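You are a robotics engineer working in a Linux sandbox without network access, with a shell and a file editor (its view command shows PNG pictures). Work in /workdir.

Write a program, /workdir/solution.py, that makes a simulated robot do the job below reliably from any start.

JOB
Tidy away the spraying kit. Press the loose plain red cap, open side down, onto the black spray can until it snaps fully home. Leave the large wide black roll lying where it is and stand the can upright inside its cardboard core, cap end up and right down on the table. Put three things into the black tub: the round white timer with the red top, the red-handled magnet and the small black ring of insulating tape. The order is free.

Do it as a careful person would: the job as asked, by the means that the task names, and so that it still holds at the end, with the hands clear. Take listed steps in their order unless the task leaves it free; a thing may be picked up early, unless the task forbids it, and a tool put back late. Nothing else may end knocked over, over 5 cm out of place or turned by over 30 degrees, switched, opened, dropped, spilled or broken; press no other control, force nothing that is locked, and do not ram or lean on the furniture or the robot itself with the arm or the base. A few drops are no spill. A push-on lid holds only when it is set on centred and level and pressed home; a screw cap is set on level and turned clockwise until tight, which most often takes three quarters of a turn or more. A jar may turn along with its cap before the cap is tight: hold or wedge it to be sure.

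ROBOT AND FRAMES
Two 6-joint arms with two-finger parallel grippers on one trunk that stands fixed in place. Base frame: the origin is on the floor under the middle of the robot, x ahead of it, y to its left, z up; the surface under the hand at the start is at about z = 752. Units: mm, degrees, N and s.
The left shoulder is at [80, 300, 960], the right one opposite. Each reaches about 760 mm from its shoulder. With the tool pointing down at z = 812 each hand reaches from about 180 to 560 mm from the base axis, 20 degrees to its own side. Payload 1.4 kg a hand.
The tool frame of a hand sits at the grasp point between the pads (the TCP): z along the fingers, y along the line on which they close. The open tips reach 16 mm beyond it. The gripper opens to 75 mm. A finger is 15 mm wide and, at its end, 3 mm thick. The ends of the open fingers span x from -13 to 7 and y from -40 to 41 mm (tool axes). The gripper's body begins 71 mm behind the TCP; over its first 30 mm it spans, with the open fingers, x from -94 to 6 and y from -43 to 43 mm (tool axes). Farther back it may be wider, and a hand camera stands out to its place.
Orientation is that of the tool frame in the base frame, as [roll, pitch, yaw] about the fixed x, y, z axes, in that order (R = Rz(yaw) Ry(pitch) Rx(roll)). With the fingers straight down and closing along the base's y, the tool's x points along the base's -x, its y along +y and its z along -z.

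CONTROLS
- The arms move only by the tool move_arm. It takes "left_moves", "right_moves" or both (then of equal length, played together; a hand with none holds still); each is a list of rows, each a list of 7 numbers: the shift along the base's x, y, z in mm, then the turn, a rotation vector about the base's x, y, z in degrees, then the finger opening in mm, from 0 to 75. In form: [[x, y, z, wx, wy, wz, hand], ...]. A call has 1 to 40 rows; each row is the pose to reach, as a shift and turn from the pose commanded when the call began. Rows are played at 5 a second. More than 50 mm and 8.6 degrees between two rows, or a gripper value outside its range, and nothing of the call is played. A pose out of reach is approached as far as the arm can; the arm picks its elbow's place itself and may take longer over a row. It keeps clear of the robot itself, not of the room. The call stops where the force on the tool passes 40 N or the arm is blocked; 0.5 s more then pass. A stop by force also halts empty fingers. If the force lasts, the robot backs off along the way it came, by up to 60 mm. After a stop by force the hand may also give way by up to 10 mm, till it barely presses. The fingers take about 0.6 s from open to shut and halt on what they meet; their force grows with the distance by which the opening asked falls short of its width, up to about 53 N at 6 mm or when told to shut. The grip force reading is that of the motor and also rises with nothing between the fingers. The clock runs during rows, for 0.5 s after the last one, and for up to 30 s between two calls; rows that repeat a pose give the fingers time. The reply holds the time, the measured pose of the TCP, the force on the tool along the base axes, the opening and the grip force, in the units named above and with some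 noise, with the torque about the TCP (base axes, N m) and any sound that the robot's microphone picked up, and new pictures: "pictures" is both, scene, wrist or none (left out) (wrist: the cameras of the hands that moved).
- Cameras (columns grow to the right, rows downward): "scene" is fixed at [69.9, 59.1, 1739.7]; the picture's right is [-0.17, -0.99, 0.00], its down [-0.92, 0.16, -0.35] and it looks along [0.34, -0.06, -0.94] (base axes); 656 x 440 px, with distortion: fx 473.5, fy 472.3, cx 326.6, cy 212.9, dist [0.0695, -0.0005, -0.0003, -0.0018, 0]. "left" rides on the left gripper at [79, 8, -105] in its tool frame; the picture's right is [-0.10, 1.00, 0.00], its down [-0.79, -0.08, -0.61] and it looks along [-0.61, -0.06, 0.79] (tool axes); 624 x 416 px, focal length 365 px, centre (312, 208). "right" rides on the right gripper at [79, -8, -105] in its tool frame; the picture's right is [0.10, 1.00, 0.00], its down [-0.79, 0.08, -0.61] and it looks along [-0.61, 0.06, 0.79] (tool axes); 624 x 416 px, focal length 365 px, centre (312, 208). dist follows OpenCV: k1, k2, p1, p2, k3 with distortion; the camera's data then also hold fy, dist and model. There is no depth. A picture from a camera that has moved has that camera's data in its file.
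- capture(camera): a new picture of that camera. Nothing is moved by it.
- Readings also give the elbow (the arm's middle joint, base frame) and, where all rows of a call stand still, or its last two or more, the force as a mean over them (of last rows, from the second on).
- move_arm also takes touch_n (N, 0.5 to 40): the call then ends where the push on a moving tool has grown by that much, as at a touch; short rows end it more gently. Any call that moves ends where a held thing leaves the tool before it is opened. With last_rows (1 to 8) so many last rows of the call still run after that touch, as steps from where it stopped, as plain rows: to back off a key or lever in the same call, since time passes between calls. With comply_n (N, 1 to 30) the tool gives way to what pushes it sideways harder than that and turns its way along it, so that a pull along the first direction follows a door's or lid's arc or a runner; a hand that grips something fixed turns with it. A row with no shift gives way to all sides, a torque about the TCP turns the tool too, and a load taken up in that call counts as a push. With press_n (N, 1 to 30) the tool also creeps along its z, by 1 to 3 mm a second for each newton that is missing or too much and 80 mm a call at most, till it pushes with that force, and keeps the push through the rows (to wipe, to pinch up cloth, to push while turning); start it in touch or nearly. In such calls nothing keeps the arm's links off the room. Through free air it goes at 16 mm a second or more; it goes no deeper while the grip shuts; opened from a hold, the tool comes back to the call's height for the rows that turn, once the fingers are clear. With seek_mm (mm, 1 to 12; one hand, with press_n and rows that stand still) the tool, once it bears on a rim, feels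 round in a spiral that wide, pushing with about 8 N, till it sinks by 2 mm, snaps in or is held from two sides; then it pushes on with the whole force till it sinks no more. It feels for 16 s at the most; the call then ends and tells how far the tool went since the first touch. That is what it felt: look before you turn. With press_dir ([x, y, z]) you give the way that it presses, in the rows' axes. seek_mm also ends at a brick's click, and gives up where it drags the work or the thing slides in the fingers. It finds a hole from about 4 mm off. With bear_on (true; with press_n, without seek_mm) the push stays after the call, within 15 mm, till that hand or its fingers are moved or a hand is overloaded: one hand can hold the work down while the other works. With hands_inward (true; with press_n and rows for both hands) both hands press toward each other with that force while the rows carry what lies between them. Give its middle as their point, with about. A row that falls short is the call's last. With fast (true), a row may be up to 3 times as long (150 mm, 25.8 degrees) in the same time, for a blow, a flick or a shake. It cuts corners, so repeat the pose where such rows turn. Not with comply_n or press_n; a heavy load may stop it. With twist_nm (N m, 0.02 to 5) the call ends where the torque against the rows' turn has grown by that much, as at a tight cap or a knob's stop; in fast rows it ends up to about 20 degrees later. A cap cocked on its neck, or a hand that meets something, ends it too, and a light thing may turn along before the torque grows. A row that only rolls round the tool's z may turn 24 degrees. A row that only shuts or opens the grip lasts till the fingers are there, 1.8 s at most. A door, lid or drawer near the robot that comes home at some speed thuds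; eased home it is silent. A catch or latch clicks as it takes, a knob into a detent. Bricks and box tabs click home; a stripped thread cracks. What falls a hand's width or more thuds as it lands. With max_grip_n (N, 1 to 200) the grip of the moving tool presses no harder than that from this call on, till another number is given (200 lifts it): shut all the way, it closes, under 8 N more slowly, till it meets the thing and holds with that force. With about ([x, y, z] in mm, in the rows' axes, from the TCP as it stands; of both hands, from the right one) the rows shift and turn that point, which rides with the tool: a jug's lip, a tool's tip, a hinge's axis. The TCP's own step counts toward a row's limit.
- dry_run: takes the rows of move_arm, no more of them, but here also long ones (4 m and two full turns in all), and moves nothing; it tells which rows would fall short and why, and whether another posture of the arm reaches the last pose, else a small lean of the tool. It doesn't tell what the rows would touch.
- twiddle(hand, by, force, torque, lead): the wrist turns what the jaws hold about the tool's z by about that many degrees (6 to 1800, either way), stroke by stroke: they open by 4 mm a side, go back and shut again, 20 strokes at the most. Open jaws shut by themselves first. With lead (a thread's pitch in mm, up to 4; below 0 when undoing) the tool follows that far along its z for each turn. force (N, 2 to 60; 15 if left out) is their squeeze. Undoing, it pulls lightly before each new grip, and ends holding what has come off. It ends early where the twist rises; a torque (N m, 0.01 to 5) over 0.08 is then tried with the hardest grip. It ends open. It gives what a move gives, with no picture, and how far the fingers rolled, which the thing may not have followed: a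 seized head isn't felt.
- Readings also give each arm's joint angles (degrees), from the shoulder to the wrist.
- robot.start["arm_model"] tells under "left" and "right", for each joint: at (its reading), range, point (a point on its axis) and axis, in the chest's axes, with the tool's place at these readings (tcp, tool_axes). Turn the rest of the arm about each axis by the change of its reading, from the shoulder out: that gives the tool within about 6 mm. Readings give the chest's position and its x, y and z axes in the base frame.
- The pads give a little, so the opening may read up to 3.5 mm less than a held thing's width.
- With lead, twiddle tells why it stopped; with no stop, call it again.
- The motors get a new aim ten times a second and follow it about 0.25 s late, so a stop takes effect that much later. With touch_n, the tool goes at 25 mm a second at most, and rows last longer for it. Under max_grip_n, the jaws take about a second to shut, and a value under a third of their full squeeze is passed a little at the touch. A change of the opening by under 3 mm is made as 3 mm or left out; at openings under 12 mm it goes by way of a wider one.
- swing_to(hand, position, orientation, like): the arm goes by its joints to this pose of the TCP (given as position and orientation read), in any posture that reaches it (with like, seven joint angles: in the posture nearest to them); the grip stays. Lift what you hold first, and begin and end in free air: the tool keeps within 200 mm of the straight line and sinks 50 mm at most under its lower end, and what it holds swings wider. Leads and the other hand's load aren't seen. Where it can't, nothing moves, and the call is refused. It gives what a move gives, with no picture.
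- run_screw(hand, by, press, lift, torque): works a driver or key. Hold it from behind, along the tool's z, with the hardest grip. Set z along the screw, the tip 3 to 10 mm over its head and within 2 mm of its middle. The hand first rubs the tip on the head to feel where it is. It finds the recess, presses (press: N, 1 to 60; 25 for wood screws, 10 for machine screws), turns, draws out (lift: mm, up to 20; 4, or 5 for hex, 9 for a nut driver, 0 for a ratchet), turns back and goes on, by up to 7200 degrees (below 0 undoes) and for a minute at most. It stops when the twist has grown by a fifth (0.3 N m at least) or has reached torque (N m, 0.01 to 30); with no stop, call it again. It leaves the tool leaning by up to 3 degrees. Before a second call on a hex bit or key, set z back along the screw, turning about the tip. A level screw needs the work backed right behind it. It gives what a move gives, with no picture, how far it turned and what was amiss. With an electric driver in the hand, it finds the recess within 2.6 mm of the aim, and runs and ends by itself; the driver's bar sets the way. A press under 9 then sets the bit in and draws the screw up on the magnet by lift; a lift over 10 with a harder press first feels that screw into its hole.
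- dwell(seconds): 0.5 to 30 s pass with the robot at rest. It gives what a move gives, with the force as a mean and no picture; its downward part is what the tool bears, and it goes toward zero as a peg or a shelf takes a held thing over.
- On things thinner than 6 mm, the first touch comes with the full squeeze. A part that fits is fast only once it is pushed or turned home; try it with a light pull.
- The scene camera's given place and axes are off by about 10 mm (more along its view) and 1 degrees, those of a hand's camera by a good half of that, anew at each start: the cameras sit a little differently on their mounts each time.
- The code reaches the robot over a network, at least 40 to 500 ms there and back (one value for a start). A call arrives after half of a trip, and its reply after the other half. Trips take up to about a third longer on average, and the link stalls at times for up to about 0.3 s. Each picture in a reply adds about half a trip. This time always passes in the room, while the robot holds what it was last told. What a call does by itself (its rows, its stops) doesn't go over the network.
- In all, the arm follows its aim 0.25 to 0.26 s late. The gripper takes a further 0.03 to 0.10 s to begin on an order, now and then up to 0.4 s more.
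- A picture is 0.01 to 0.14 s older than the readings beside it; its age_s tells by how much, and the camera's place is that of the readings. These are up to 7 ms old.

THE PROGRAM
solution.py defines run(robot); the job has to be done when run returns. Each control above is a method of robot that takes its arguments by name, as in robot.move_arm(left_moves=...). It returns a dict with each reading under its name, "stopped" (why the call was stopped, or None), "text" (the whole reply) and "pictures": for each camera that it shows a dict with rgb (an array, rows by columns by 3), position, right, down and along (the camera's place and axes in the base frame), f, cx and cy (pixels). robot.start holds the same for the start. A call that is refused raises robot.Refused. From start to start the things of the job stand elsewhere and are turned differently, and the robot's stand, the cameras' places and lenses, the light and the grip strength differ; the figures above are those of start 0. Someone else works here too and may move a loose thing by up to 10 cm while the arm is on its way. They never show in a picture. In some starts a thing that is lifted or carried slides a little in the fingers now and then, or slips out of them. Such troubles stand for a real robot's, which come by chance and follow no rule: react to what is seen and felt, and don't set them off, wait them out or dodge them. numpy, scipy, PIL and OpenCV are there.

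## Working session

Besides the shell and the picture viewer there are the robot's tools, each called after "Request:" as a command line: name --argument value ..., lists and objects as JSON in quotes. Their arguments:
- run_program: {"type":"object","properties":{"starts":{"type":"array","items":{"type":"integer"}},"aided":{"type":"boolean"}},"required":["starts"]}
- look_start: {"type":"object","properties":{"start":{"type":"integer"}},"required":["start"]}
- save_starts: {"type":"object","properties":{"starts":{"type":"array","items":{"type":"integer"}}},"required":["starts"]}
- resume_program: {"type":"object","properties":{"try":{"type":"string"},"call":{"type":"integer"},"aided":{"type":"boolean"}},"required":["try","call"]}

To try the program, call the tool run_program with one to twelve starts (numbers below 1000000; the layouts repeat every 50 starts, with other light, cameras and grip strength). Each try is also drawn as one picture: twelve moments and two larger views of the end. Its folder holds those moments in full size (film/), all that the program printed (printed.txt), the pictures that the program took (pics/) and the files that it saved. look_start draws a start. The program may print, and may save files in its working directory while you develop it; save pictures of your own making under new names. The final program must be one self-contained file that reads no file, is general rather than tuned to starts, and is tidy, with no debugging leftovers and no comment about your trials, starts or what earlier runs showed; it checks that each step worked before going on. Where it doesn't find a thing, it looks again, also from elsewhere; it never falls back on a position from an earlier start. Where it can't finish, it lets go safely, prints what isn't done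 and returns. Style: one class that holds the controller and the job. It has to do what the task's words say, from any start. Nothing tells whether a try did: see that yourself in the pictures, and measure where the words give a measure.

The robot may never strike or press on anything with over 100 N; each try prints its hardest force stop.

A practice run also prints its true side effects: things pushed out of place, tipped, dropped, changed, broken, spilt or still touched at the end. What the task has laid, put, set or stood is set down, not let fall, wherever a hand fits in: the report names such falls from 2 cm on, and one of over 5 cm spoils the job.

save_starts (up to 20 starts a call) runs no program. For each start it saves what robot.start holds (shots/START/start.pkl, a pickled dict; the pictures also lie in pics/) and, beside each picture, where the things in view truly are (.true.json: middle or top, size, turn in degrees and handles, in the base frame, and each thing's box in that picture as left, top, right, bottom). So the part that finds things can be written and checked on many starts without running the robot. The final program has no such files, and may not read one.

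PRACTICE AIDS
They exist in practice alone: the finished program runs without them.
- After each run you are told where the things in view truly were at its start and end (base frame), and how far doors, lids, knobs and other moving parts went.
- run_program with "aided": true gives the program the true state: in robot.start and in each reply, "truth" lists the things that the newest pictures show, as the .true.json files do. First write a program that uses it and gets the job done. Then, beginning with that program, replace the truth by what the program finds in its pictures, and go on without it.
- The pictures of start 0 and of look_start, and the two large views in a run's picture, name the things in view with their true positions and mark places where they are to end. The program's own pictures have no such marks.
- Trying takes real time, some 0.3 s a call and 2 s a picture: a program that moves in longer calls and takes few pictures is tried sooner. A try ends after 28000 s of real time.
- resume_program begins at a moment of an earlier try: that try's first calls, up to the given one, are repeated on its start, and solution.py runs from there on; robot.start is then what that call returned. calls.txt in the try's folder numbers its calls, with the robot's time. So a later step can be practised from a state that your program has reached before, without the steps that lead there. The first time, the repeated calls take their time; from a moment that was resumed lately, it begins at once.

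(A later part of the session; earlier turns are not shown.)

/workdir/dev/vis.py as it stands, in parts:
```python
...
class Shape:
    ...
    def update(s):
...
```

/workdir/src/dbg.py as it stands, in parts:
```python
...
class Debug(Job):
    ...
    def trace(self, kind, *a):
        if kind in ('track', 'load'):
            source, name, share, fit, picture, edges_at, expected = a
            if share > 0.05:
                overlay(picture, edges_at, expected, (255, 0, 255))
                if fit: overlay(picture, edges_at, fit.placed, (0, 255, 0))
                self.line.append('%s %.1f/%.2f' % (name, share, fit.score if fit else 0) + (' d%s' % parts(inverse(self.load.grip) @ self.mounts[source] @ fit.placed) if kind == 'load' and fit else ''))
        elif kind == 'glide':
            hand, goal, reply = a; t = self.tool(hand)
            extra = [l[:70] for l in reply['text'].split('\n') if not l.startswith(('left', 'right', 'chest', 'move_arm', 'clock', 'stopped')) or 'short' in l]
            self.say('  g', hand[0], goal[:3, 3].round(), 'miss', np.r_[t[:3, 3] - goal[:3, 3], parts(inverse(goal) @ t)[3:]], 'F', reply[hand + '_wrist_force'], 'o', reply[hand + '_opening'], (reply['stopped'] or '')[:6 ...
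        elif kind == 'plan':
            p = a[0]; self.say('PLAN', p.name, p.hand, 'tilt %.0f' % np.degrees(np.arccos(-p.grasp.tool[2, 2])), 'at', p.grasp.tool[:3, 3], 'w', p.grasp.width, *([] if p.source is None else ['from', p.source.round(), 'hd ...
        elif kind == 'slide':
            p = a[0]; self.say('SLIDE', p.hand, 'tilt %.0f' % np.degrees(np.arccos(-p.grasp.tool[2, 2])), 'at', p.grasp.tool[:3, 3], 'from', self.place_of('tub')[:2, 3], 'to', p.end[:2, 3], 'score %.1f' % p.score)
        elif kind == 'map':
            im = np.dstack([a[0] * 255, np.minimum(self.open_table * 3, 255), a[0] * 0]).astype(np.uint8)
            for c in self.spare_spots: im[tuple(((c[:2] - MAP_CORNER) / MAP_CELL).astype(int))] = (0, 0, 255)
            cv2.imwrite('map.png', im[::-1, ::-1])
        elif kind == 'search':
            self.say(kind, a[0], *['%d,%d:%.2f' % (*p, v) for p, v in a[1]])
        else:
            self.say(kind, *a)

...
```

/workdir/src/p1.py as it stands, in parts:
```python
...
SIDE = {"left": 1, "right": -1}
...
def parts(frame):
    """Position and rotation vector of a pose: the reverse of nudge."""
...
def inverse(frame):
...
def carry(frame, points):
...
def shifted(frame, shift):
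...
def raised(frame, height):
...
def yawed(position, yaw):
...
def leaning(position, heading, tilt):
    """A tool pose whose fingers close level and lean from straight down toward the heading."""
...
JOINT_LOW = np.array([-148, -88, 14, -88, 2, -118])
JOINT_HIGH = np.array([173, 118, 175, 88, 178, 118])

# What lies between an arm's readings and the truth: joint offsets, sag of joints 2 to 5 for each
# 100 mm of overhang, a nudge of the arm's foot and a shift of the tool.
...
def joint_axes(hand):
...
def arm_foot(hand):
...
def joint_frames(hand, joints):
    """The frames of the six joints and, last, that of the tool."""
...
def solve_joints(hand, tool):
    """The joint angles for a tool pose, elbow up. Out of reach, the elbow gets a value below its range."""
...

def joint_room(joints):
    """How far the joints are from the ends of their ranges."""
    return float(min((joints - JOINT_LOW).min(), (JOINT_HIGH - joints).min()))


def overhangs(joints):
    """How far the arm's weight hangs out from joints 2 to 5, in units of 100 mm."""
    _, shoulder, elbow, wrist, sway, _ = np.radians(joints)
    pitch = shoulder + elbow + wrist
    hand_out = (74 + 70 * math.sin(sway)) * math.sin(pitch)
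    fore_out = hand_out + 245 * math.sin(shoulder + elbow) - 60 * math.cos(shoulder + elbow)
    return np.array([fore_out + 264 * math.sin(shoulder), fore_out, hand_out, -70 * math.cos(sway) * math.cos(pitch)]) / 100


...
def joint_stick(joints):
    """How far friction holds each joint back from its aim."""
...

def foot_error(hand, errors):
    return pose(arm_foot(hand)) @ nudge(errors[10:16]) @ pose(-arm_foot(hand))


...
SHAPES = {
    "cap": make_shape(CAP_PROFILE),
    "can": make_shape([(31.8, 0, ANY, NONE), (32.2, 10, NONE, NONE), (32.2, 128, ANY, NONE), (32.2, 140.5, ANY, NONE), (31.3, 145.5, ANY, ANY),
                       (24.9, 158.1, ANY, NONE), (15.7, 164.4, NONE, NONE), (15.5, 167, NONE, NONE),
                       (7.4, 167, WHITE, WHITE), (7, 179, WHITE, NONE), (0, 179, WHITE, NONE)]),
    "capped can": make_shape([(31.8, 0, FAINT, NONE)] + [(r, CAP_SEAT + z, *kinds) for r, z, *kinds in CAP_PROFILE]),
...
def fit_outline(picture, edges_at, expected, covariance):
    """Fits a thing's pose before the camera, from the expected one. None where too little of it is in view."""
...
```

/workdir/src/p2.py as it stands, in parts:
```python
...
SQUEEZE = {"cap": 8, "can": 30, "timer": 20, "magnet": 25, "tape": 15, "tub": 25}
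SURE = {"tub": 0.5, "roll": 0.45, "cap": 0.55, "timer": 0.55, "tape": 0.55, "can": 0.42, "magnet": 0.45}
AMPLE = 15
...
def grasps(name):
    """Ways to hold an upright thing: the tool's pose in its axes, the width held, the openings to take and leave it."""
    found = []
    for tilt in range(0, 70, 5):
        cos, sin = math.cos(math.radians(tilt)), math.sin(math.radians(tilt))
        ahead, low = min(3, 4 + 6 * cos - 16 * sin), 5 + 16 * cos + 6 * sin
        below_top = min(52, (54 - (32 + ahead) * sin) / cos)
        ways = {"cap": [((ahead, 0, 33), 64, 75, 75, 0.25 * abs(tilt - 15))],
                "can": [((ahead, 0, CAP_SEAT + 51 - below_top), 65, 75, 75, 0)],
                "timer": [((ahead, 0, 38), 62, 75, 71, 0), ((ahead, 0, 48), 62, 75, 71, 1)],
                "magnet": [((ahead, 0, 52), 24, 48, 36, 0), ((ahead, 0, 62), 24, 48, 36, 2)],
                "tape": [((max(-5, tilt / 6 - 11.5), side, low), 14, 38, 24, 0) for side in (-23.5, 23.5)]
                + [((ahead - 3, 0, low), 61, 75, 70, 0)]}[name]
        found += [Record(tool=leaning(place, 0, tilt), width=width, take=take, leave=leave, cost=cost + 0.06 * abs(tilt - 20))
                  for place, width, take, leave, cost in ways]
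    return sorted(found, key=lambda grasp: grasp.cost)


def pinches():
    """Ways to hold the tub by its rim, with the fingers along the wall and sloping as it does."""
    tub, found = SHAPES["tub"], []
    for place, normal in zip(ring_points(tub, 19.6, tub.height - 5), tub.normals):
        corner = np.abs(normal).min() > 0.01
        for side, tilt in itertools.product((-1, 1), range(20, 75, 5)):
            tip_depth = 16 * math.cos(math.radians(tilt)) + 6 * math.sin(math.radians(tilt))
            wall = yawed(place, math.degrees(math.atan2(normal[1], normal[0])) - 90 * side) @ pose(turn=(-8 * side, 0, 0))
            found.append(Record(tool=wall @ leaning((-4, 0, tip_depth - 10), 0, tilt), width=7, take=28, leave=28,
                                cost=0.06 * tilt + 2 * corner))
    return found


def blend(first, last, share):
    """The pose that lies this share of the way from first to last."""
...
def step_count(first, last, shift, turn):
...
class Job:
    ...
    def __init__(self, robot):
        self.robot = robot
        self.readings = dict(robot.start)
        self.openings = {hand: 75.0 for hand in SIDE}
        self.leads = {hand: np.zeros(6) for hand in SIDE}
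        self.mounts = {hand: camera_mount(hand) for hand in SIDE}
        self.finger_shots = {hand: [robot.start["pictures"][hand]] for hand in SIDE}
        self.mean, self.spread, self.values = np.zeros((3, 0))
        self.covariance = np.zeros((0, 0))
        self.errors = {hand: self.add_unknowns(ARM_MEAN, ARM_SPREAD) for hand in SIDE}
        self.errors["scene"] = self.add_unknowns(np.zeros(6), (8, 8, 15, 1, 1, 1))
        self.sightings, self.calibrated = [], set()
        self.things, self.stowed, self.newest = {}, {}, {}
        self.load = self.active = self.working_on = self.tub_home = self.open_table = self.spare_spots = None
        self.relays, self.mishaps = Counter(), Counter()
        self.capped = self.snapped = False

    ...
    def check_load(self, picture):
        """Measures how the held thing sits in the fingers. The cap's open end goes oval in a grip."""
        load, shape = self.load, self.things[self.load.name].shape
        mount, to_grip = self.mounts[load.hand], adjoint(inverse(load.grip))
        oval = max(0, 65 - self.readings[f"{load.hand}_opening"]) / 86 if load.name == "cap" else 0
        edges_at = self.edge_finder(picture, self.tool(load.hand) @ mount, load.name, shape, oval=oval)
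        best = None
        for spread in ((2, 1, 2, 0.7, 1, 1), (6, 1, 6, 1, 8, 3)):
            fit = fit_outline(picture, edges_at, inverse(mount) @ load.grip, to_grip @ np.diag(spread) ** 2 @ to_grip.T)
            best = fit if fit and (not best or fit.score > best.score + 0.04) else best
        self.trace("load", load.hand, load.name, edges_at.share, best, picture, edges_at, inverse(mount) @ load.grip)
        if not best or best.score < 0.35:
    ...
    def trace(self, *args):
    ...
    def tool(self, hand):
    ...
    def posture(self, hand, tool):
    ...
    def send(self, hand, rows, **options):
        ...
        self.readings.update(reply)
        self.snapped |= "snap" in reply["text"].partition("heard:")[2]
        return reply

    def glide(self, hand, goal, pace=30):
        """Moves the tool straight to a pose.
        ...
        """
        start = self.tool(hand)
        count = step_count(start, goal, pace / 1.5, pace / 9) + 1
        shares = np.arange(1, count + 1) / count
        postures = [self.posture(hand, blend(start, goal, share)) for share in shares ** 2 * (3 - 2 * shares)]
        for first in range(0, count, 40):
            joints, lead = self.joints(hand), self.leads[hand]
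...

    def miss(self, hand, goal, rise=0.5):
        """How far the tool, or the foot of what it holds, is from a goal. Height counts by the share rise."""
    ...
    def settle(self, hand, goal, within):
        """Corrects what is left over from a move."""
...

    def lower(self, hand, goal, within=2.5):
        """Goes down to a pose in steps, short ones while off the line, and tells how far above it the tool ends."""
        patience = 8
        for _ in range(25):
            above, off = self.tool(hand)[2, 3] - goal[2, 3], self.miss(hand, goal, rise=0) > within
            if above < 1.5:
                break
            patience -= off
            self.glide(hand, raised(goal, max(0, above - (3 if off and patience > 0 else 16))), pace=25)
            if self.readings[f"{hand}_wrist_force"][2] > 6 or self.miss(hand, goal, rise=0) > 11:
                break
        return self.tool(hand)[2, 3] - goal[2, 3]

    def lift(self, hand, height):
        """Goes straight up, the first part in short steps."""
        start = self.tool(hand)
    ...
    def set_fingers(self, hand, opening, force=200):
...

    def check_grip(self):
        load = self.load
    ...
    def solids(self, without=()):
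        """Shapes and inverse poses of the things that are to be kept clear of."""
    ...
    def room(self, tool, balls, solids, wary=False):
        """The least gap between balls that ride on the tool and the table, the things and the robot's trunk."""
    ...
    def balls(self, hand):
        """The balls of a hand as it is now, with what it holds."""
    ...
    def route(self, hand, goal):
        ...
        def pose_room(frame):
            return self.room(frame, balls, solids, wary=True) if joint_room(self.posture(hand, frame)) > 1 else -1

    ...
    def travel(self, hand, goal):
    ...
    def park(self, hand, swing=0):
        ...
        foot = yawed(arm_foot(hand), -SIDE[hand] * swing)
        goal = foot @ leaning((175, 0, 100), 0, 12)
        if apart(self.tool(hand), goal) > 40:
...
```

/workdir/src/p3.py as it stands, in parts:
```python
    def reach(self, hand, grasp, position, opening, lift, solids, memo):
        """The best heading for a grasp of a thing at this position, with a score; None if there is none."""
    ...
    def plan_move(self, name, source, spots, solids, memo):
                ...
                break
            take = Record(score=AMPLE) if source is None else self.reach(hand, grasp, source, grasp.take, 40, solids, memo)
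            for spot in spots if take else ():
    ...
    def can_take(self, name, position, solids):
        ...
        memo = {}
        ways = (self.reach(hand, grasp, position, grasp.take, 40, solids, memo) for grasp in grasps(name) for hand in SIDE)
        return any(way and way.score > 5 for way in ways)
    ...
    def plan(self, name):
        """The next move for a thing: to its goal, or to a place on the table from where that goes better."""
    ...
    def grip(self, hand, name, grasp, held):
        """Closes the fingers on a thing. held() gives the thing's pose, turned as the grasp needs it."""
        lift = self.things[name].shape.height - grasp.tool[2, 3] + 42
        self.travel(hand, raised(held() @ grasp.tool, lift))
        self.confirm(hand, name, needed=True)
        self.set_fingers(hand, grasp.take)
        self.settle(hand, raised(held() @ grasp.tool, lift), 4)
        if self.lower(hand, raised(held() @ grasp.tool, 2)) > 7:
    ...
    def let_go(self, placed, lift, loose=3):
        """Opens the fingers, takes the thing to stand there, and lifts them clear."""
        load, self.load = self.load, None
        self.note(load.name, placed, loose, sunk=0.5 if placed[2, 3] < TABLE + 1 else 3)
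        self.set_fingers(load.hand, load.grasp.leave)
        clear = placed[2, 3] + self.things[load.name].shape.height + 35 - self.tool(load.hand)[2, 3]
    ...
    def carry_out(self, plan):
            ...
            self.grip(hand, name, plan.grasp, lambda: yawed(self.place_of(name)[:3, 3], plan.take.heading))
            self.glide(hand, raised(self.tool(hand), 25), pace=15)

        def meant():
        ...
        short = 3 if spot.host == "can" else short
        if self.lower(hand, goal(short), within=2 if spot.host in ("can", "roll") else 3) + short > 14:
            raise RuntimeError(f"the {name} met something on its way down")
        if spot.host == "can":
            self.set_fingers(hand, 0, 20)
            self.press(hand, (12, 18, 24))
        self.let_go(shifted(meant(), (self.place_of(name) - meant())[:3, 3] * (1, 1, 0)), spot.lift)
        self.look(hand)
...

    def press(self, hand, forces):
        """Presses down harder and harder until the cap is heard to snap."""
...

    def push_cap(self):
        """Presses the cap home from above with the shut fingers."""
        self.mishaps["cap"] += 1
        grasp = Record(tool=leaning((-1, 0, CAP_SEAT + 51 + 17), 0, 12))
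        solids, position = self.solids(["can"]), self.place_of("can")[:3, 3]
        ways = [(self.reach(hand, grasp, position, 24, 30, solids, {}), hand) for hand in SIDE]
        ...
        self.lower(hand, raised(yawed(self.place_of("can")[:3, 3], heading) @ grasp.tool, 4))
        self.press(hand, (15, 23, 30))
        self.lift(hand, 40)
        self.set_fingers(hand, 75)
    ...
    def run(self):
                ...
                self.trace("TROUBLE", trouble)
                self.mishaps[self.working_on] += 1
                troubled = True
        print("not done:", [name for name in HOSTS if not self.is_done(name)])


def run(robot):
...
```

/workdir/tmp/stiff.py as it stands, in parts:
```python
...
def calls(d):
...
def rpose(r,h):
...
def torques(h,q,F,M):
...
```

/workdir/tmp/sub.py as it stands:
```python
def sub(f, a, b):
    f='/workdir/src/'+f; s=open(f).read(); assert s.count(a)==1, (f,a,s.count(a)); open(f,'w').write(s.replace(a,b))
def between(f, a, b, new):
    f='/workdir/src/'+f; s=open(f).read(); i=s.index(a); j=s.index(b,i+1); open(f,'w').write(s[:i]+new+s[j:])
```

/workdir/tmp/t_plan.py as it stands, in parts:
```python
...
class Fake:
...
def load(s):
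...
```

View /workdir/tmp/m.png

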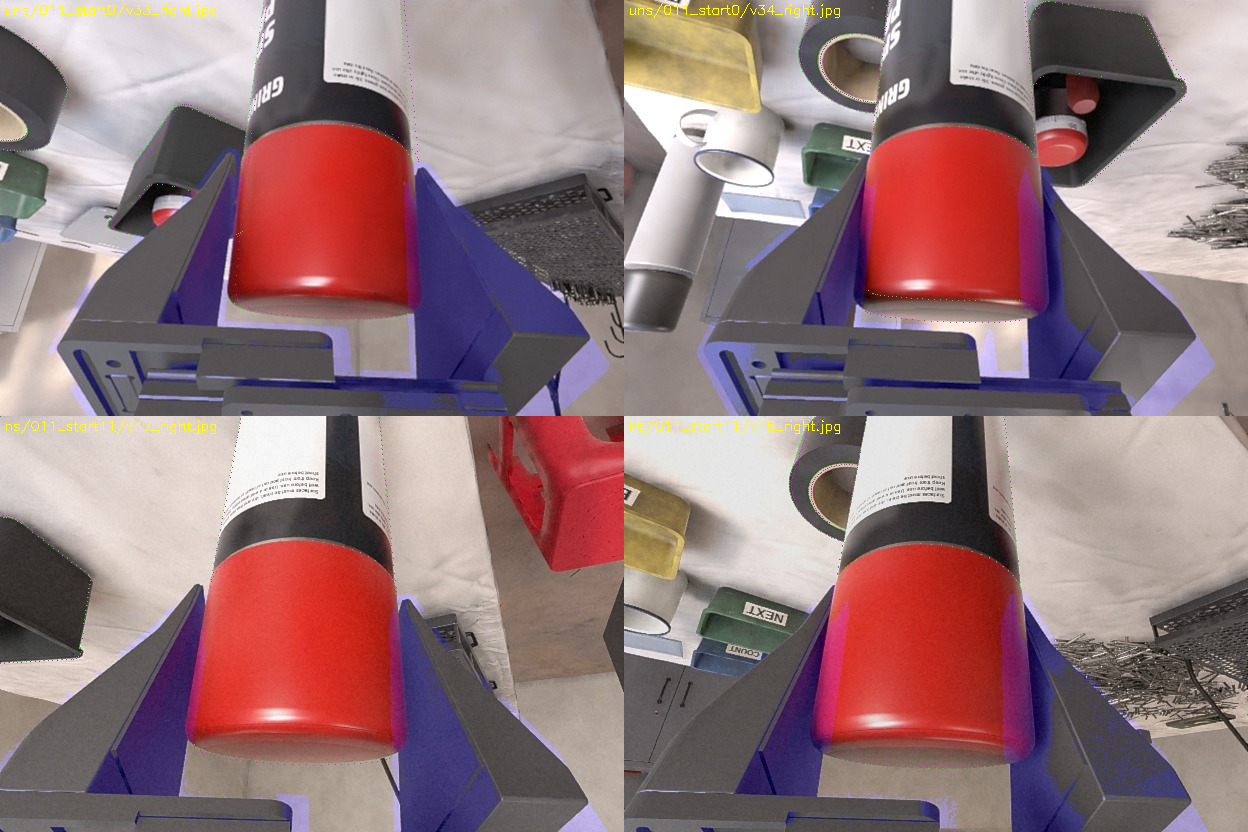

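```bash
cd /workdir; sed -n '/SLIDE/,$p' runs/011_start11/log.txt | grep -v "fingers l 75 -> 74.9" | awk '/TROUBLE the left hand finds/{c++} c==0||c>=7' | sed -n '1,28p;50,135p' | cut -c1-185
```

```text
 67.2 SLIDE left tilt 41 at [ 49.6 -60.   86.1] from [680.4  80.7] to [578.6 116.7] score -1.7
 75.6   g l [650. 152. 877.] miss [ 0.2 -1.8 -0.   0.1 -0.3 -0.1] F [8.8, -0.4, 0.7] o 74.9 
 75.6 LOOK 11 left tub 0.6/0.61  MOVED tub [-0.2 -2.1 -0.1] MOVED timer [-0.8  1.8 -0. ] MOVED magnet [2.  0.7 0. ]
 77.3   fingers l 28 -> 28.4 grip 0.1
 78.3   g l [650. 150. 873.] miss [-0.9  0.5  1.9  0.  -0.2 -0.3] F [-13.1, 2.7, -0.3] o 28.4 
 79.3   g l [650. 150. 859.] miss [-0.2 -0.1 -2.  -0.   0.4 -0. ] F [0.6, 1.2, 1.2] o 28.4 
 80.3   g l [650. 150. 841.] miss [ 0.2  0.1  0.1  0.  -0.1  0.2] F [2.1, 0.6, 0.5] o 28.4 
 81.2   g l [650. 150. 838.] miss [-0.2  0.6 -0.9 -0.1  0.   0.1] F [4.7, 0.2, 1.1] o 28.4 
 81.2 LOOK 12 left timer 0.1/0.00; tub 0.6/0.58 
 84.2   fingers l 0 -> 2.9 grip 28.1
 85.6   g l [633. 156. 834.] miss [ 1.7  1.1  1.  -0.2 -0.   0. ] F [12.8, -2.1, -0.9] o 2.9 
 87.0   g l [616. 163. 834.] miss [-0.9  0.2  0.7 -0.2 -0.1  0. ] F [10.8, -2.1, -0.5] o 2.9 
 88.4   g l [599. 169. 834.] miss [ 1.3  0.6  0.   0.4 -0.3 -0. ] F [7.0, -1.9, -1.1] o 2.9 
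 89.8   g l [582. 175. 835.] miss [ 0.8  0.1 -0.   0.   0.   0. ] F [9.5, -2.0, -2.4] o 2.9 
 91.7   g l [565. 181. 835.] miss [-2.7 -1.2  1.3  0.   0.1  0.1] F [4.8, -1.4, -0.3] o 2.9 
 92.8   g l [548. 187. 835.] miss [ 2.3 -0.5  1.5 -0.1 -0.5  0.1] F [6.2, -1.6, -0.6] o 2.9 
 94.9   fingers l 28 -> 27.7 grip 0.1
 95.9   g l [550. 186. 844.] miss [ 0.9  1.2  1.4  0.1 -0.1 -0.2] F [-3.2, -0.4, -2.4] o 27.7 
 96.9   g l [550. 186. 858.] miss [-1.3 -0.5 -0.2  0.1  0.1 -0. ] F [1.1, 0.8, -2.0] o 27.7 
 98.0   g l [550. 186. 876.] miss [ 1.5  1.  -0.6 -0.   0.1 -0.2] F [4.2, -1.1, -2.6] o 27.7 
 99.8 LOOK 13 left timer 0.9/0.82; tub 0.6/0.59  MOVED tub [-4.4  1.   0.3] MOVED timer [ 1.4 -2.6  0.1] MOVED tape [ 2.  -1.4 -0. ]
104.6   g l [ 235.  300. 1060.] miss [-0.9  1.4  0.4 -0.   0.   0.1] F [-0.3, 0.0, -3.6] o 74.9 
104.6 LOOK 14 scene roll 1.0/0.86; timer 1.0/0.85; tape 1.0/0.86; tub 1.0/0.75; magnet 1.0/0.77; can 1.0/0.81  MOVED tub [ 2.8 -1.2 -0.1]
104.6 SURVEY {'tub': [580, 116, 750], 'roll': [456, -84, 750], 'timer': [583, 243, 750], 'tape': [477, 314, 750], 'can': [312, 79, 750], 'magnet': [408, -202, 750]} real 228 cpu 18 s, c
104.6 PLAN magnet left tilt 35 at [-0.3  0.  52. ] w 24 from [ 408. -202.  750.] hd -55 gap 34 -> tub [40. -8.  3.] hd -19 gap 12 score 9.3
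118.3   g l [371.   1. 962.] miss [ 0.9 -2.2  1.6 -0.2 -0.  -0.1] F [-3.4, 2.9, -0.6] o 74.9 
121.0   g l [ 408. -201.  863.] miss [-0.4  1.1  0.2  0.1 -0.  -0.3] F [-2.6, 3.9, 0.8] o 74.9 
121.0 LOOK 15 left roll 0.1/0.00; magnet 0.7/0.03 MISSED magnet
232.8   fingers l 0 -> 14.8 grip 14.0
234.1   g l [474. 289. 798.] miss [-0.3 -0.1 -1.9  0.   0.1 -0. ] F [0.3, 0.0, -2.3] o 14.8 
235.5   g l [474. 289. 811.] miss [-0.7  0.5 -0.1 -0.1 -0.1 -0.1] F [0.2, 0.0, -3.9] o 14.4 
238.4   g l [482. 188. 901.] miss [  0.7  22.  -15.7  -4.3  -0.1  -7.8] F [0.9, -1.3, 0.0] o 0.7 stopped in row 10 (left hand): the held thing left the tool;
238.4 TROUBLE the tape has slipped from the fingers
239.6   fingers l 14.7 -> 14.8 grip 0.1
240.6   g l [483. 210. 894.] miss [-0.3 -0.3 -2.3  0.2  0.3 -0. ] F [0.0, 0.5, -2.9] o 14.8 
241.6   g l [483. 210. 908.] miss [ 0.8  0.9  1.  -0.1 -0.2  0. ] F [-0.8, -0.8, -1.9] o 14.8 
243.4   g l [483. 210. 976.] miss [ 0.  -0.6  0.   0.  -0.1  0.1] F [-0.2, -0.2, -2.7] o 14.8 
248.2   g l [ 235.  300. 1060.] miss [-0.9 -0.4 -1.5  0.2  0.5 -0. ] F [1.4, -0.7, 1.1] o 74.9 
248.2 LOOK 26 scene roll 1.0/0.86; timer 1.0/0.85; tub 1.0/0.66; magnet 1.0/0.77; can 1.0/0.81 
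248.2 search tape 495,215:0.66 450,-90:0.20 575,435:0.21 670,565:0.21
248.2 SURVEY {'tub': [582, 115, 750], 'roll': [455, -84, 750], 'timer': [581, 244, 750], 'can': [311, 78, 750], 'magnet': [376, -153, 750], 'tape': [497, 214, 750]} real 563 cpu 119 s, 
248.2 PLAN tape left tilt 30 at [-5.  23.5 21.9] w 14 from [497. 214. 750.] hd 1 gap 12 -> tub [-24.   0.   3.] hd 5 gap 8 score 5.8
267.2   g l [492. 238. 886.] miss [ 0.2 -0.1  1.4 -0.2 -0.4 -0.1] F [2.4, -0.5, 0.3] o 74.9 
268.8   g l [492. 238. 811.] miss [-1.  -1.3 -1.2  0.1 -0.1  0.2] F [-1.8, -0.1, 2.6] o 74.9 
268.8 LOOK 27 left timer 1.0/0.85; tape 1.0/0.71; tub 0.3/0.65 
271.1   fingers l 38 -> 38.2 grip 0.1
272.1   g l [494. 237. 807.] miss [ 1.4  0.1  0.7 -0.  -0.   0.1] F [-4.4, 1.2, 0.6] o 38.2 
273.1   g l [494. 237. 791.] miss [-1.5  0.6 -0.4 -0.   0.2 -0. ] F [-0.8, -0.4, 2.5] o 38.2 
274.1   g l [494. 237. 775.] miss [ 0.2 -0.1 -0.3  0.   0.2  0.1] F [0.1, -0.2, 2.8] o 38.2 
274.1 LOOK 28 left timer 0.7/0.85; tape 0.8/0.67; tub 0.1/0.00 
277.4   fingers l 0 -> 15.5 grip 14.7
278.8   g l [493. 236. 798.] miss [ 0.9  0.3  0.2 -0.1  0.4 -0. ] F [1.5, 1.3, -2.6] o 15.5 
280.8   g l [494. 237. 898.] miss [-0.3 -0.7  0.1  0.   0.   0.1] F [0.0, -0.5, -3.9] o 15.5 
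282.2   g l [462. 181. 901.] miss [ 0.4  1.  -0.4 -0.2  0.2  0.1] F [5.1, -0.8, -0.6] o 15.5 
282.2 LOOK 29 left tape 0.7/0.50 d[-0.1  0.1 -1.1  0.1 -0.7 -0. ]; timer 1.0/0.84; tub 0.7/0.66  MOVED tub [ 2.9 -1.9  0.3]
285.0   g l [600. 130. 887.] miss [-0.7  0.1  1.  -0.3 -0.4  0.3] F [7.3, -2.2, 0.6] o 15.5 
286.0   g l [600. 130. 872.] miss [-0.4 -0.1 -2.4  0.1  0.  -0.3] F [8.0, -3.0, 1.2] o 15.5 
286.0 LOOK 30 left tape 0.7/0.59 d[-1.6  0.3  0.5 -0.3  0.8  0. ]; timer 0.4/0.64; tub 0.3/0.79  MOVED tub [-3.9  0.9  0.1]
287.5   g l [597. 130. 854.] miss [-1.4  0.3 -3.6  0.1  0.4  0.4] F [-1.8, 0.6, -1.1] o 15.5 
288.6   g l [597. 130. 834.] miss [ 0.6 -0.4  1.8  0.2 -0.4 -0.2] F [-4.0, 2.5, 1.1] o 15.5 
289.6   g l [597. 130. 820.] miss [-0.3  0.3  3.2 -0.2  0.  -0.3] F [-0.3, -0.3, 0.9] o 15.1 
290.5   g l [597. 130. 807.] miss [ 0.6 -0.6  0.1 -0.  -0.2  0.4] F [1.0, 0.8, 2.1] o 15.1 
291.6   g l [597. 130. 791.] miss [-0.1  0.7 -1.   0.2  0.3 -0.2] F [1.7, 0.3, 2.1] o 15.1 
292.6   g l [597. 130. 776.] miss [ 0.7 -0.5  2.7  0.2 -0.4  0. ] F [-1.3, 0.7, 1.6] o 15.1 
293.6   g l [597. 130. 776.] miss [ 0.9 -0.5  2.8  0.  -0.4 -0.3] F [-4.0, 1.2, 1.9] o 15.1 
294.8   g l [597. 130. 776.] miss [ 2.5 -1.2  1.7  0.1 -0.3  0.2] F [-7.2, 2.3, 2.1] o 15.1 
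295.8   g l [597. 130. 776.] miss [ 2.7 -0.3  2.5  0.2 -0.7 -0.1] F [-1.0, 1.0, 0.7] o 15.1 
296.9   g l [597. 130. 776.] miss [-0.4 -0.1  1.5  0.  -0.2 -0.1] F [-6.7, 2.6, 3.1] o 15.1 
298.1   fingers l 24 -> 24.1 grip 0.0
299.0   g l [597. 130. 785.] miss [-2.9  0.7 -6.1 -0.4  0.7 -0.1] F [1.7, -0.9, -1.7] o 24.1 
300.2   g l [597. 130. 799.] miss [-0.8  1.2 -3.4 -0.2  0.9  0.1] F [9.5, -3.8, -3.5] o 24.1 
302.0   g l [597. 130. 872.] miss [-0.5 -0.  -0.   0.3 -0.3  0.4] F [4.1, -1.5, -2.1] o 24.1 
303.4 LOOK 31 left timer 0.5/0.61; tape 0.7/0.39; tub 0.4/0.75  MOVED tub [3.1 0.6 0. ]
308.7   g l [ 235.  300. 1060.] miss [ 0.2  0.5 -0.6 -0.2 -0.1 -0.4] F [-0.5, -2.0, -1.6] o 74.9 
308.7 LOOK 32 scene roll 1.0/0.86; timer 1.0/0.85; tub 1.0/0.74; magnet 1.0/0.77; can 1.0/0.81 
308.7 SURVEY {'tub': [584, 115, 750], 'roll': [454, -84, 750], 'timer': [581, 243, 750], 'can': [311, 78, 750], 'magnet': [375, -153, 750]} real 710 cpu 137 s, call 133
308.7 PLAN timer left tilt 35 at [-0.3  0.  48. ] w 62 from [581. 243. 750.] hd -42 gap 16 -> tub [-21.   3.  23.] hd -20 gap 11 score 9.4
315.0   g l [581. 243. 869.] miss [-0.8  0.2  0.1 -0.2  0.3 -0.1] F [-6.7, -0.1, -0.2] o 74.9 
316.0   g l [581. 243. 854.] miss [-0.8 -0.5 -0.4  0.4  0.1  0.2] F [0.8, 0.0, 1.4] o 74.9 
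316.0 LOOK 33 left timer 1.0/0.86; tub 0.6/0.65 
317.5   g l [582. 243. 838.] miss [-0.1  1.1  0.7  0.1 -0.  -0.2] F [-0.3, -0.5, 1.3] o 74.9 
318.5   g l [582. 243. 822.] miss [-0.6 -0.4 -0.8 -0.  -0.2  0.1] F [1.6, -0.5, 1.7] o 74.9 
319.5   g l [582. 243. 806.] miss [-1.3 -0.8 -1.4  0.4  0.3 -0.1] F [-2.9, 0.7, 0.6] o 74.9 
320.5   g l [582. 243. 800.] miss [ 2.1  0.8  0.8 -0.5 -0.4 -0.1] F [0.6, 0.3, 1.2] o 74.9 
320.5 LOOK 34 left timer 0.8/0.79; tub 0.4/0.63 
322.0   g l [582. 244. 799.] miss [-1.8  0.2 -2.   0.3  0.5 -0.1] F [-0.9, 0.3, 0.7] o 74.9 
324.4   fingers l 0 -> 61.2 grip 16.5
326.0   g l [580. 244. 822.] miss [-3.2  0.4 -6.1  0.7  1.  -0.5] F [-0.4, -0.2, -4.9] o 61.2 
328.1   g l [577. 244. 916.] miss [-0.4 -0.3 -2.2  0.   0.1 -0. ] F [0.0, 0.0, -4.0] o 61.2 
330.0   g l [602. 109. 924.] miss [-1.1 -1.1 -0.8 -0.7  0.5  0.9] F [-16.0, 5.7, -5.2] o 61.2 
330.0 LOOK 35 left timer 0.7/0.69 d[ 0.9  0.2 -0.2 -0.  -0.3  0. ]; tub 0.3/0.90 
331.5   g l [601. 108. 909.] miss [-1.8  2.9 -6.5 -0.   1.  -0.4] F [7.5, -2.5, -1.0] o 61.2 
332.6   g l [601. 108. 894.] miss [ 1.7 -0.5  4.5 -0.  -0.7  0.1] F [-4.7, 1.8, -2.8] o 61.2 
332.6 LOOK 36 left timer 0.7/0.70 d[ 0.4 -0.2 -0.1 -0.1 -0.1  0. ]; tub 0.3/0.80  MOVED tub [-4.6  1.3  0.2]
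334.1   g l [596. 109. 895.] miss [ 2.2 -0.6  0.5  0.1 -0.1  0. ] F [7.0, -2.8, -1.7] o 61.2 
335.1   g l [596. 109. 879.] miss [-2.2  1.   0.2 -0.3  0.2 -0.2] F [7.9, -2.7, -0.4] o 61.2 
336.1   g l [596. 109. 863.] miss [-1.3 -0.8  3.2  0.2 -0.3  0. ] F [-6.0, 2.5, -0.2] o 61.2 
337.1   g l [596. 109. 850.] miss [-0.3  1.4 -1.4 -0.1  0.3  0. ] F [1.7, -1.4, -1.1] o 61.2 
338.1   g l [596. 109. 833.] miss [-0.7 -0.5  0.1  0.2  0.1  0.1] F [0.5, -0.4, -0.3] o 61.2 
339.0   g l [596. 109. 818.] miss [ 1.7 -0.6  2.1 -0.3 -0.2  0. ] F [-0.1, -0.6, -0.3] o 61.2 
340.1   g l [596. 109. 818.] miss [ 3.6  0.1  2.5 -0.1 -0.9 -0.1] F [10.3, -3.7, -0.4] o 61.2 
341.1   g l [596. 109. 818.] miss [ 2.5 -2.4  1.5  0.2 -0.8  0.1] F [4.1, 0.0, 1.2] o 61.2 
343.1   fingers l 71 -> 71.3 grip 0.1
344.1   g l [599. 109. 828.] miss [ 0.5 -2.3  7.1  0.4 -0.4  0.2] F [5.6, -2.0, -1.1] o 71.3 
345.1   g l [599. 109. 842.] miss [-0.2  1.2 -3.6 -0.3  0.1  0.1] F [2.4, 0.0, -1.9] o 71.3 
346.7   g l [599. 109. 895.] miss [ 0.4  0.4 -0.4 -0.1 -0.2 -0.2] F [1.8, -0.7, -1.7] o 71.3 
347.7 LOOK 37 left timer 0.8/0.88; tub 0.5/0.78  MOVED timer [-1.6  1.3  2.9]
352.8   g l [ 235.  300. 1060.] miss [ 0.5  0.9 -2.1  0.  -0.   0.1] F [0.4, -1.1, -2.0] o 74.9 
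352.8 LOOK 38 scene roll 1.0/0.86; tub 1.0/0.82; magnet 1.0/0.77; can 1.0/0.81 
352.8 SURVEY {'tub': [579, 118, 750], 'roll': [454, -84, 750], 'can': [311, 78, 750], 'magnet': [375, -153, 750]} real 826 cpu 141 s, call 166
352.8 SLIDE left tilt 36 at [ 60.3 -60.   86.5] from [578.7 117.5] to [671.   84.1] score 3.4
361.7   g l [536. 191. 877.] miss [ 0.8  1.1  2.  -0.2  0.1  0. ] F [4.5, 0.0, 0.2] o 74.9 
361.7 LOOK 39 left tub 0.7/0.64 
363.3   fingers l 28 -> 28.1 grip 0.0
```

```bash
cd /workdir; cat > tmp/st.py <<'E'
import sys; sys.path.insert(0,'/workdir/tmp')
from t_plan import *
def st(run,call):
    s=int(run.split('start')[1]); S=pickle.load(open(f'/workdir/runs/{run}/state{call}.pkl','rb'))
    r=Fake(); r.start={**S['readings'],'pictures':{h:S['finger_shots'][h][0] for h in SIDE}}; J=Debug(r); vars(J).update(S); return J
E
cd tmp; python - <<'E'
from st import *
J=st('011_start11',74); p=J.plan('magnet'); h=p.hand
goal=raised(yawed(p.source,p.take.heading)@p.grasp.tool,61); start=J.tool(h); balls=J.balls(h); solids=J.solids()
for l in (0,15,30,50,75,100,130,165,200,240):
    print(l,[(round(J.room(raised(f,l),balls,solids,True)),round(joint_room(J.posture(h,raised(f,l))))) for f in (start,goal)], J.posture(h,raised(goal,l)))
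for l in (0,50,100):
  print([(round(J.room(f,balls,solids,True)),round(joint_room(J.posture(h,f)))) for f in (blend(start,raised(goal,l),s) for s in np.linspace(0,1,9))])
J=st('011_start0',179); h='right'; balls=J.balls(h); solids=J.solids(); start=J.tool(h)
print([(round(J.room(raised(start,l),balls,solids,True)),round(joint_room(J.posture(h,raised(start,l))))) for l in (0,30,75,130)])
E
```

```text
0 [(72, 2), (39, -1)] [53.9 74.  13.4 73.5 89.1  0.6]
15 [(72, -1), (50, -3)] [53.9 73.4 11.5 76.1 89.1  0.6]
30 [(72, -5), (63, -5)] [53.8 72.9  9.3 78.7 89.1  0.6]
50 [(72, -9), (72, -8)] [53.8 72.4  6.2 82.4 89.1  0.6]
75 [(72, -16), (72, -12)] [53.8 72.2  1.7 87.1 89.1  0.5]
100 [(72, -23), (72, -17)] [53.8 72.2 -3.3 92.  89.1  0.5]
130 [(72, -34), (72, -24)] [53.8 72.8 -9.9 98.1 89.1  0.5]
165 [(72, -54), (72, -33)] [ 53.7  74.1 -18.7 105.6  89.    0.5]
200 [(72, -63), (72, -43)] [ 53.7  76.1 -28.6 113.5  89.    0.5]
240 [(72, -74), (72, -55)] [ 53.7  79.2 -41.1 122.9  89.    0.4]
[(72, 2), (72, 9), (61, 17), (25, 25), (-3, 30), (6, 34), (38, 35), (35, 33), (39, -1)]
[(72, 2), (72, 8), (61, 14), (38, 20), (22, 25), (15, 27), (56, 27), (64, 22), (72, -8)]
[(72, 2), (72, 7), (61, 12), (38, 16), (32, 19), (33, 20), (56, 18), (72, 6), (72, -17)]
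[(58, 1), (58, -6), (66, -17), (107, -41)]
```

```bash
cd /workdir/tmp; export OPENBLAS_NUM_THREADS=1; python - <<'E'
from st import *
for x,z,t in ((175,100,12),(190,100,22),(200,100,22),(200,110,28),(185,85,20),(175,100,25)):
    g=yawed(arm_foot('left'),0)@leaning((x,0,z),0,t); q=solve_joints('left',g); print(x,z,t,q,[f[:3,3].round().tolist() for f in joint_frames('left',q)[2:5]])
# weights from the sag at the first lift
from stiff import *
for d in ('011_start0','011_start11','010_start0'):
    C=calls('/workdir/runs/'+d); mv=[c for c in C if c[1]=='move_arm']
    for a,b in zip(mv,mv[1:]):
        h='left' if 'left_moves' in a[2] else 'right'
        if a[2][h+'_moves'][-1][6]==0 and 'max_grip_n' in a[2] and h+'_moves' in b[2] and b[2][h+'_moves'][-1][2]>15:
            q=solve_joints(h,rpose(b[3],h)); dq=np.array([.72,.72,.72,5.7,5.7,5.7])*torques(h,q,[0,0,1],[0,0,0]); czz=(joint_frames(h,q+dq)[-1]-joint_frames(h,q)[-1])[2,3]
            dz=b[3][h+'_position'][2]-a[3][h+'_position'][2]; print(d,a[0],'w',a[3][h+'_opening'],'czz %.1f'%czz,'rose %.1f'%dz,'W %.1f'%((25-dz)/czz))
E
```

```text
175 100 12 [ -0.  -19.  100.7  86.3  90.   -0. ] [[-6.0, 300.0, 1210.0], [228.0, 300.0, 1304.0], [243.0, 300.0, 1232.0]]
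190 100 22 [ -0.  -24.9 105.3  77.5  90.   -0. ] [[-31.0, 300.0, 1200.0], [201.0, 300.0, 1299.0], [228.0, 300.0, 1231.0]]
200 100 22 [ -0.  -22.9 104.2  76.6  90.   -0. ] [[-23.0, 300.0, 1203.0], [211.0, 300.0, 1299.0], [238.0, 300.0, 1231.0]]
200 110 28 [ -0.  -27.5 105.7  73.7  90.   -0. ] [[-42.0, 300.0, 1194.0], [186.0, 300.0, 1303.0], [221.0, 300.0, 1238.0]]
185 85 20 [ -0.  -25.3 108.8  76.5  90.   -0. ] [[-33.0, 300.0, 1199.0], [204.0, 300.0, 1286.0], [229.0, 300.0, 1216.0]]
175 100 25 [ -0.  -30.6 108.7  76.9  90.   -0. ] [[-54.0, 300.0, 1187.0], [173.0, 300.0, 1296.0], [204.0, 300.0, 1229.0]]
011_start0 18 w 62.1 czz 3.7 rose 23.7 W 0.4
011_start0 49 w 24.3 czz 2.8 rose 21.0 W 1.5
011_start0 84 w 15.6 czz 3.8 rose 23.6 W 0.4
011_start0 122 w 61.2 czz 7.1 rose 17.8 W 1.0
011_start0 162 w 65.1 czz 2.8 rose 15.3 W 3.5
011_start11 19 w 61.6 czz 2.4 rose 24.8 W 0.1
011_start11 51 w 2.9 czz 7.2 rose 1.0 W 3.4
011_start11 89 w 14.8 czz 3.5 rose 23.0 W 0.6
011_start11 108 w 15.5 czz 3.8 rose 25.1 W -0.0
011_start11 143 w 61.2 czz 5.0 rose 19.0 W 1.2
011_start11 204 w 65.2 czz 3.9 rose 14.0 W 2.8
010_start0 58 w 16.2 czz 3.6 rose 18.3 W 1.8
010_start0 90 w 61.2 czz 6.8 rose 9.2 W 2.3
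010_start0 115 w 24.9 czz 2.8 rose 20.8 W 1.5
010_start0 137 w 65.1 czz 2.4 rose 15.0 W 4.2
```

```bash
cd /workdir/tmp; export OPENBLAS_NUM_THREADS=1; cat > ed.py <<'E'
from sub import *
between('p1.py','''def joint_room(''','''def overhangs(''','''def joint_room(joints):
    """How far the joints are from the ends of their ranges. For the elbow, the reach that is left counts."""
    rooms = np.minimum(joints - JOINT_LOW, JOINT_HIGH - joints)
    bend = joints[2] - JOINT_LOW[2]
    rooms[2] = min(rooms[2], bend * abs(bend) / 39)
    return float(rooms.min())


''')
sub('p1.py','''def foot_error(''','''def joint_give(hand, joints):
    """How far each joint's aim has to be ahead for the tool to bear one newton."""
    *frames, tool = joint_frames(hand, joints)
    levers = [np.cross(frame[:3, :3] @ axis, (tool - frame)[:3, 3])[2] for frame, axis in zip(frames, joint_axes(hand))]
    return np.degrees(levers / JOINT_STIFFNESS)


def foot_error(''')
sub('p1.py','''JOINT_HIGH = np.array([173, 118, 175, 88, 178, 118])
''','''JOINT_HIGH = np.array([173, 118, 175, 88, 178, 118])
JOINT_STIFFNESS = np.array([80, 80, 80, 10, 10, 10]) * 1000  # N mm per radian
''')
sub('p2.py','''SURE = {''','''WEIGHT = {"cap": 0.2, "can": 3.5, "timer": 1.1, "magnet": 1.4, "tape": 0.3, "tub": 0}
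SURE = {''')
sub('p2.py','''        self.mounts = {''','''        self.borne = {hand: 0.0 for hand in SIDE}
        self.mounts = {''')
sub('p2.py','''        self.snapped |= "snap" in reply["text"].partition("heard:")[2]
''','''        self.snapped |= self.working_on == "cap" and "snap" in reply["text"].partition("heard:")[2]
''')
between('p2.py','''    def glide(self''','''    def miss(self''','''    def glide(self, hand, goal, pace=30, bear=None):
        """Moves the tool straight to a pose, and meanwhile takes up the force to bear; below zero it presses down.

        The joints are soft and stick, so each aim is led by what the force and the friction hold it back.
        """
        def aim(joints, lead, force):
            return joint_frames(hand, joints + joint_stick(joints) * lead + joint_give(hand, joints) * force)[-1]

        start, before = self.tool(hand), self.borne[hand]
        bear = before if bear is None else bear
        count = max(step_count(start, goal, pace / 1.5, pace / 9), math.ceil(abs(bear - before) / 2)) + 1
        shares = np.arange(1, count + 1) / count
        steps = [(self.posture(hand, blend(start, goal, share)), before + share * (bear - before))
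                 for share in shares ** 2 * (3 - 2 * shares)]
        for first in range(0, count, 40):
            joints, lead, force = self.joints(hand), self.leads[hand], self.borne[hand]
            origin, rows = aim(joints, lead, force), []
            for posture, force in steps[first:first + 40]:
                posture = np.clip(posture, JOINT_LOW + 1, JOINT_HIGH - 1)
                joints, lead = posture, np.clip(lead + (posture - joints) / 0.15, -1, 1)
                frame = aim(joints, lead, force)
                rows.append([*(frame - origin)[:3, 3], *parts(frame @ inverse(origin))[3:]])
            reply = self.send(hand, rows)
            self.leads[hand], self.borne[hand] = (0 * lead, max(force, 0)) if reply["stopped"] else (lead, force)
            self.trace("glide", hand, goal, reply)
            self.check_grip(reply["stopped"])
            if reply["stopped"]:
                raise RuntimeError(f"the {hand} hand was {reply['stopped']}")

''')
between('p2.py','''    def lower(self''','''    def lift(self''','''    def lower(self, hand, goal, within=2.5):
        """Goes down to a pose in steps, short ones while off the line, and tells how far above it the tool ends."""
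        patience, held_back = 8, 0
        for _ in range(25):
            above, off = self.tool(hand)[2, 3] - goal[2, 3], self.miss(hand, goal, rise=0) > within
            patience -= off
            step = raised(goal, max(0, above - (3 if off and patience > 0 else 16 if above < 70 else 30)))
            self.glide(hand, step, pace=25)
            short = self.tool(hand)[2, 3] - step[2, 3]
            held_back = max(0, held_back + short - 1.5)
            if held_back > 6 or self.miss(hand, goal, rise=0) > 11 or step[2, 3] == goal[2, 3] and short < 3.5:
                break
        return self.tool(hand)[2, 3] - goal[2, 3]

''')
between('p2.py','''    def check_grip(self''','''    # -----''','''    def check_grip(self, stopped):
        load = self.load
        if load and ("left the tool" in (stopped or "")
                     or self.readings[f"{load.hand}_opening"] < load.width - max(2, 0.25 * load.width)):
            self.load, self.borne[load.hand] = None, 0
            del self.things[load.name]
            raise RuntimeError(f"the {load.name} has slipped from the fingers")

''')
sub('p2.py','''        best = None
        for spread in ((2, 1, 2, 0.7, 1, 1), (6, 1, 6, 1, 8, 3)):
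            fit = fit_outline(picture, edges_at, inverse(mount) @ load.grip, to_grip @ np.diag(spread) ** 2 @ to_grip.T)
            best = fit if fit and (not best or fit.score > best.score + 0.04) else best
''','''        covariances = [to_grip @ np.diag(spread) ** 2 @ to_grip.T for spread in ((2, 1, 2, 0.7, 1, 1), (6, 1, 6, 1, 8, 3))]
        if load.name == "can":  # It hangs plumb, and can only slide down.
            covariances = [np.diag((0.7, 0.7, slide, 0.15, 0.15, 0.5)) ** 2 for slide in (1.5, 7)]
        best = None
        for covariance in covariances:
            fit = fit_outline(picture, edges_at, inverse(mount) @ load.grip, covariance)
            best = fit if fit and (not best or fit.score > best.score + 0.04) else best
''')
sub('p2.py','''if joint_room(self.posture(hand, frame)) > 1 else -1''','''if joint_room(self.posture(hand, frame)) > 0 else -1''')
sub('p2.py','leaning((175, 0, 100), 0, 12)','leaning((195, 0, 100), 0, 22)')
sub('p3.py','''self.reach(hand, grasp, source, grasp.take, 40, solids, memo)''','''self.reach(hand, grasp, source, grasp.take, grasp.lift, solids, memo)''')
sub('p3.py','''self.reach(hand, grasp, position, grasp.take, 40, solids, memo) for''','''self.reach(hand, grasp, position, grasp.take, grasp.lift, solids, memo) for''')
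sub('p2.py','''take=take, leave=leave, cost=cost + 0.06 * abs(tilt - 20))
                  for place''','''take=take, leave=leave, cost=cost + 0.06 * abs(tilt - 20),
                         lift=SHAPES["capped can" if name == "can" else name].height - place[2] + 38)
                  for place''')
sub('p2.py','''width=7, take=28, leave=28,''','''width=7, take=28, leave=28, lift=40,''')
sub('p3.py','''        lift = self.things[name].shape.height - grasp.tool[2, 3] + 42
        self.travel(hand, raised(held() @ grasp.tool, lift))''','''        self.travel(hand, raised(held() @ grasp.tool, grasp.lift))''')
sub('p3.py','''self.settle(hand, raised(held() @ grasp.tool, lift), 4)''','''self.settle(hand, raised(held() @ grasp.tool, grasp.lift), 4)''')
sub('p3.py','''            self.glide(hand, raised(self.tool(hand), 25), pace=15)
''','''            start = self.tool(hand)
            if WEIGHT[name] > 1:
                self.glide(hand, raised(start, 2), bear=WEIGHT[name])
            self.glide(hand, raised(start, 25), pace=15, bear=WEIGHT[name])
''')
sub('p3.py','''        if self.lower(hand, goal(short), within=2 if spot.host in ("can", "roll") else 3) + short > 14:
            raise RuntimeError(f"the {name} met something on its way down")
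        if spot.host == "can":
            self.set_fingers(hand, 0, 20)
            self.press(hand, (12, 18, 24))
''','''        for offset in (0, 7, -7, 14, -14) if spot.host == "roll" else (0,):
            aside = carry(yawed((0, 0, 0), plan.leave.heading), np.array([offset, 0, 0]))
            if offset:
                self.lift(hand, 20)
                self.settle(hand, shifted(goal(spot.lift), aside), 3)
            if self.lower(hand, shifted(goal(short), aside), within=2 if spot.host in ("can", "roll") else 3) + short < 14:
                break
        else:
            raise RuntimeError(f"the {name} met something on its way down")
        if spot.host == "can":
            self.set_fingers(hand, 0, 24)
            self.press(hand)
        elif WEIGHT[name] > 1:
            self.glide(hand, self.tool(hand), bear=0)
''')
sub('p3.py','''        load, self.load = self.load, None
''','''        load, self.load = self.load, None
        self.borne[load.hand] = 0
''')
between('p3.py','''    def press(self''','''    def push_cap(self''','''    def press(self, hand):
        """Presses straight down, harder and harder until the cap is heard to snap, and eases off again."""
        seat = self.tool(hand)
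        for force in (9, 15, 20, 25, 30, 34):
            if self.snapped or self.miss(hand, seat, rise=0) > 8:
                break
            self.glide(hand, raised(seat, self.tool(hand)[2, 3] - seat[2, 3]), bear=-force)
        self.glide(hand, raised(seat, self.tool(hand)[2, 3] - seat[2, 3]), bear=0)

''')
sub('p3.py','''        self.press(hand, (15, 23, 30))
''','''        self.press(hand)
''')
sub('p3.py','''        self.mishaps["cap"] += 1
        grasp''','''        self.mishaps["cap"] += 1
        self.working_on = "cap"
        grasp''')
sub('p3.py','''                self.mishaps[self.working_on] += 1
                troubled = True
''','''                self.mishaps[self.working_on] += 1
                troubled = True
                if self.mishaps[self.working_on] > 10:
                    break
''')
sub('dbg.py',"""'o', reply[hand + '_opening'],""","""'b%.0f' % self.borne[hand], 'o', reply[hand + '_opening'],""")
E
python ed.py; cd ..; ./build.sh src/dbg.py; cd tmp
(timeout 560 python t_flow.py "[4,23,0,5,28,38]" > a.txt 2>&1 &) ; timeout 560 python t_flow.py "[1,6,3,11,30,2]" > b.txt 2>&1; sleep 15; cat a.txt b.txt
```

```text
4 cap r25 10, tim~ l55 11, SLIDE l65 187mm e40 -7, mag~ r20 6, mag l25 9, tap l35 6, tim l40 8, SLIDE l55 177mm e39 2, can r45 14 LEFT [] 46s
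23 cap l20 12, tap~ l25 13, SLIDE l46 158mm e34 -4, mag~ r20 8, mag l30 11, tap l20 7, tim l55 8, SLIDE l46 148mm e43 3, can r40 14 LEFT [] 60s
0 cap r15 13, mag r25 9, tap r35 6, tim l40 10, can r30 14 LEFT [] 42s
5 cap r15 13, mag r0 10, tap r30 7, tim r20 12, can r20 15 LEFT [] 30s
28 cap r15 13, mag r30 9, tap r30 7, tim r25 12, can r20 14 LEFT [] 36s
38 cap l15 13, mag l25 11, tap l10 6, tim l20 11, can l25 15 LEFT [] 29s
1 cap r25 10, tim~ l40 12, SLIDE l70 223mm e32 -10, mag r50 7, tap l35 6, tim l30 12, SLIDE l65 213mm e38 1, can r60 13 LEFT [] 41s
6 cap r30 9, tim~ l35 13, SLIDE l70 188mm e29 -14, mag~ r35 6, mag l35 10, tap l30 6, tim l30 9, SLIDE l65 178mm e35 -2, can r50 13 LEFT [] 45s
3 cap r25 11, SLIDE r36 105mm e53 -2, mag r25 10, tap r35 6, tim l55 8, SLIDE r26 95mm e36 4, can r20 15 LEFT [] 40s
11 cap l15 13, SLIDE l36 88mm e37 -2, mag l35 9, tap l35 6, tim l40 9, SLIDE l36 78mm e39 3, can r25 15 LEFT [] 55s
30 cap l30 9, SLIDE l50 151mm e37 -5, mag l50 6, tap l30 4, tim l35 11, SLIDE l46 141mm e36 3, can r60 13 LEFT [] 51s
2 cap r15 13, SLIDE l46 35mm e71 -0, mag~ r15 3, mag r40 6, tap r35 4, tim~ l30 6, tim r40 9, can r50 12 LEFT [] 83s
```

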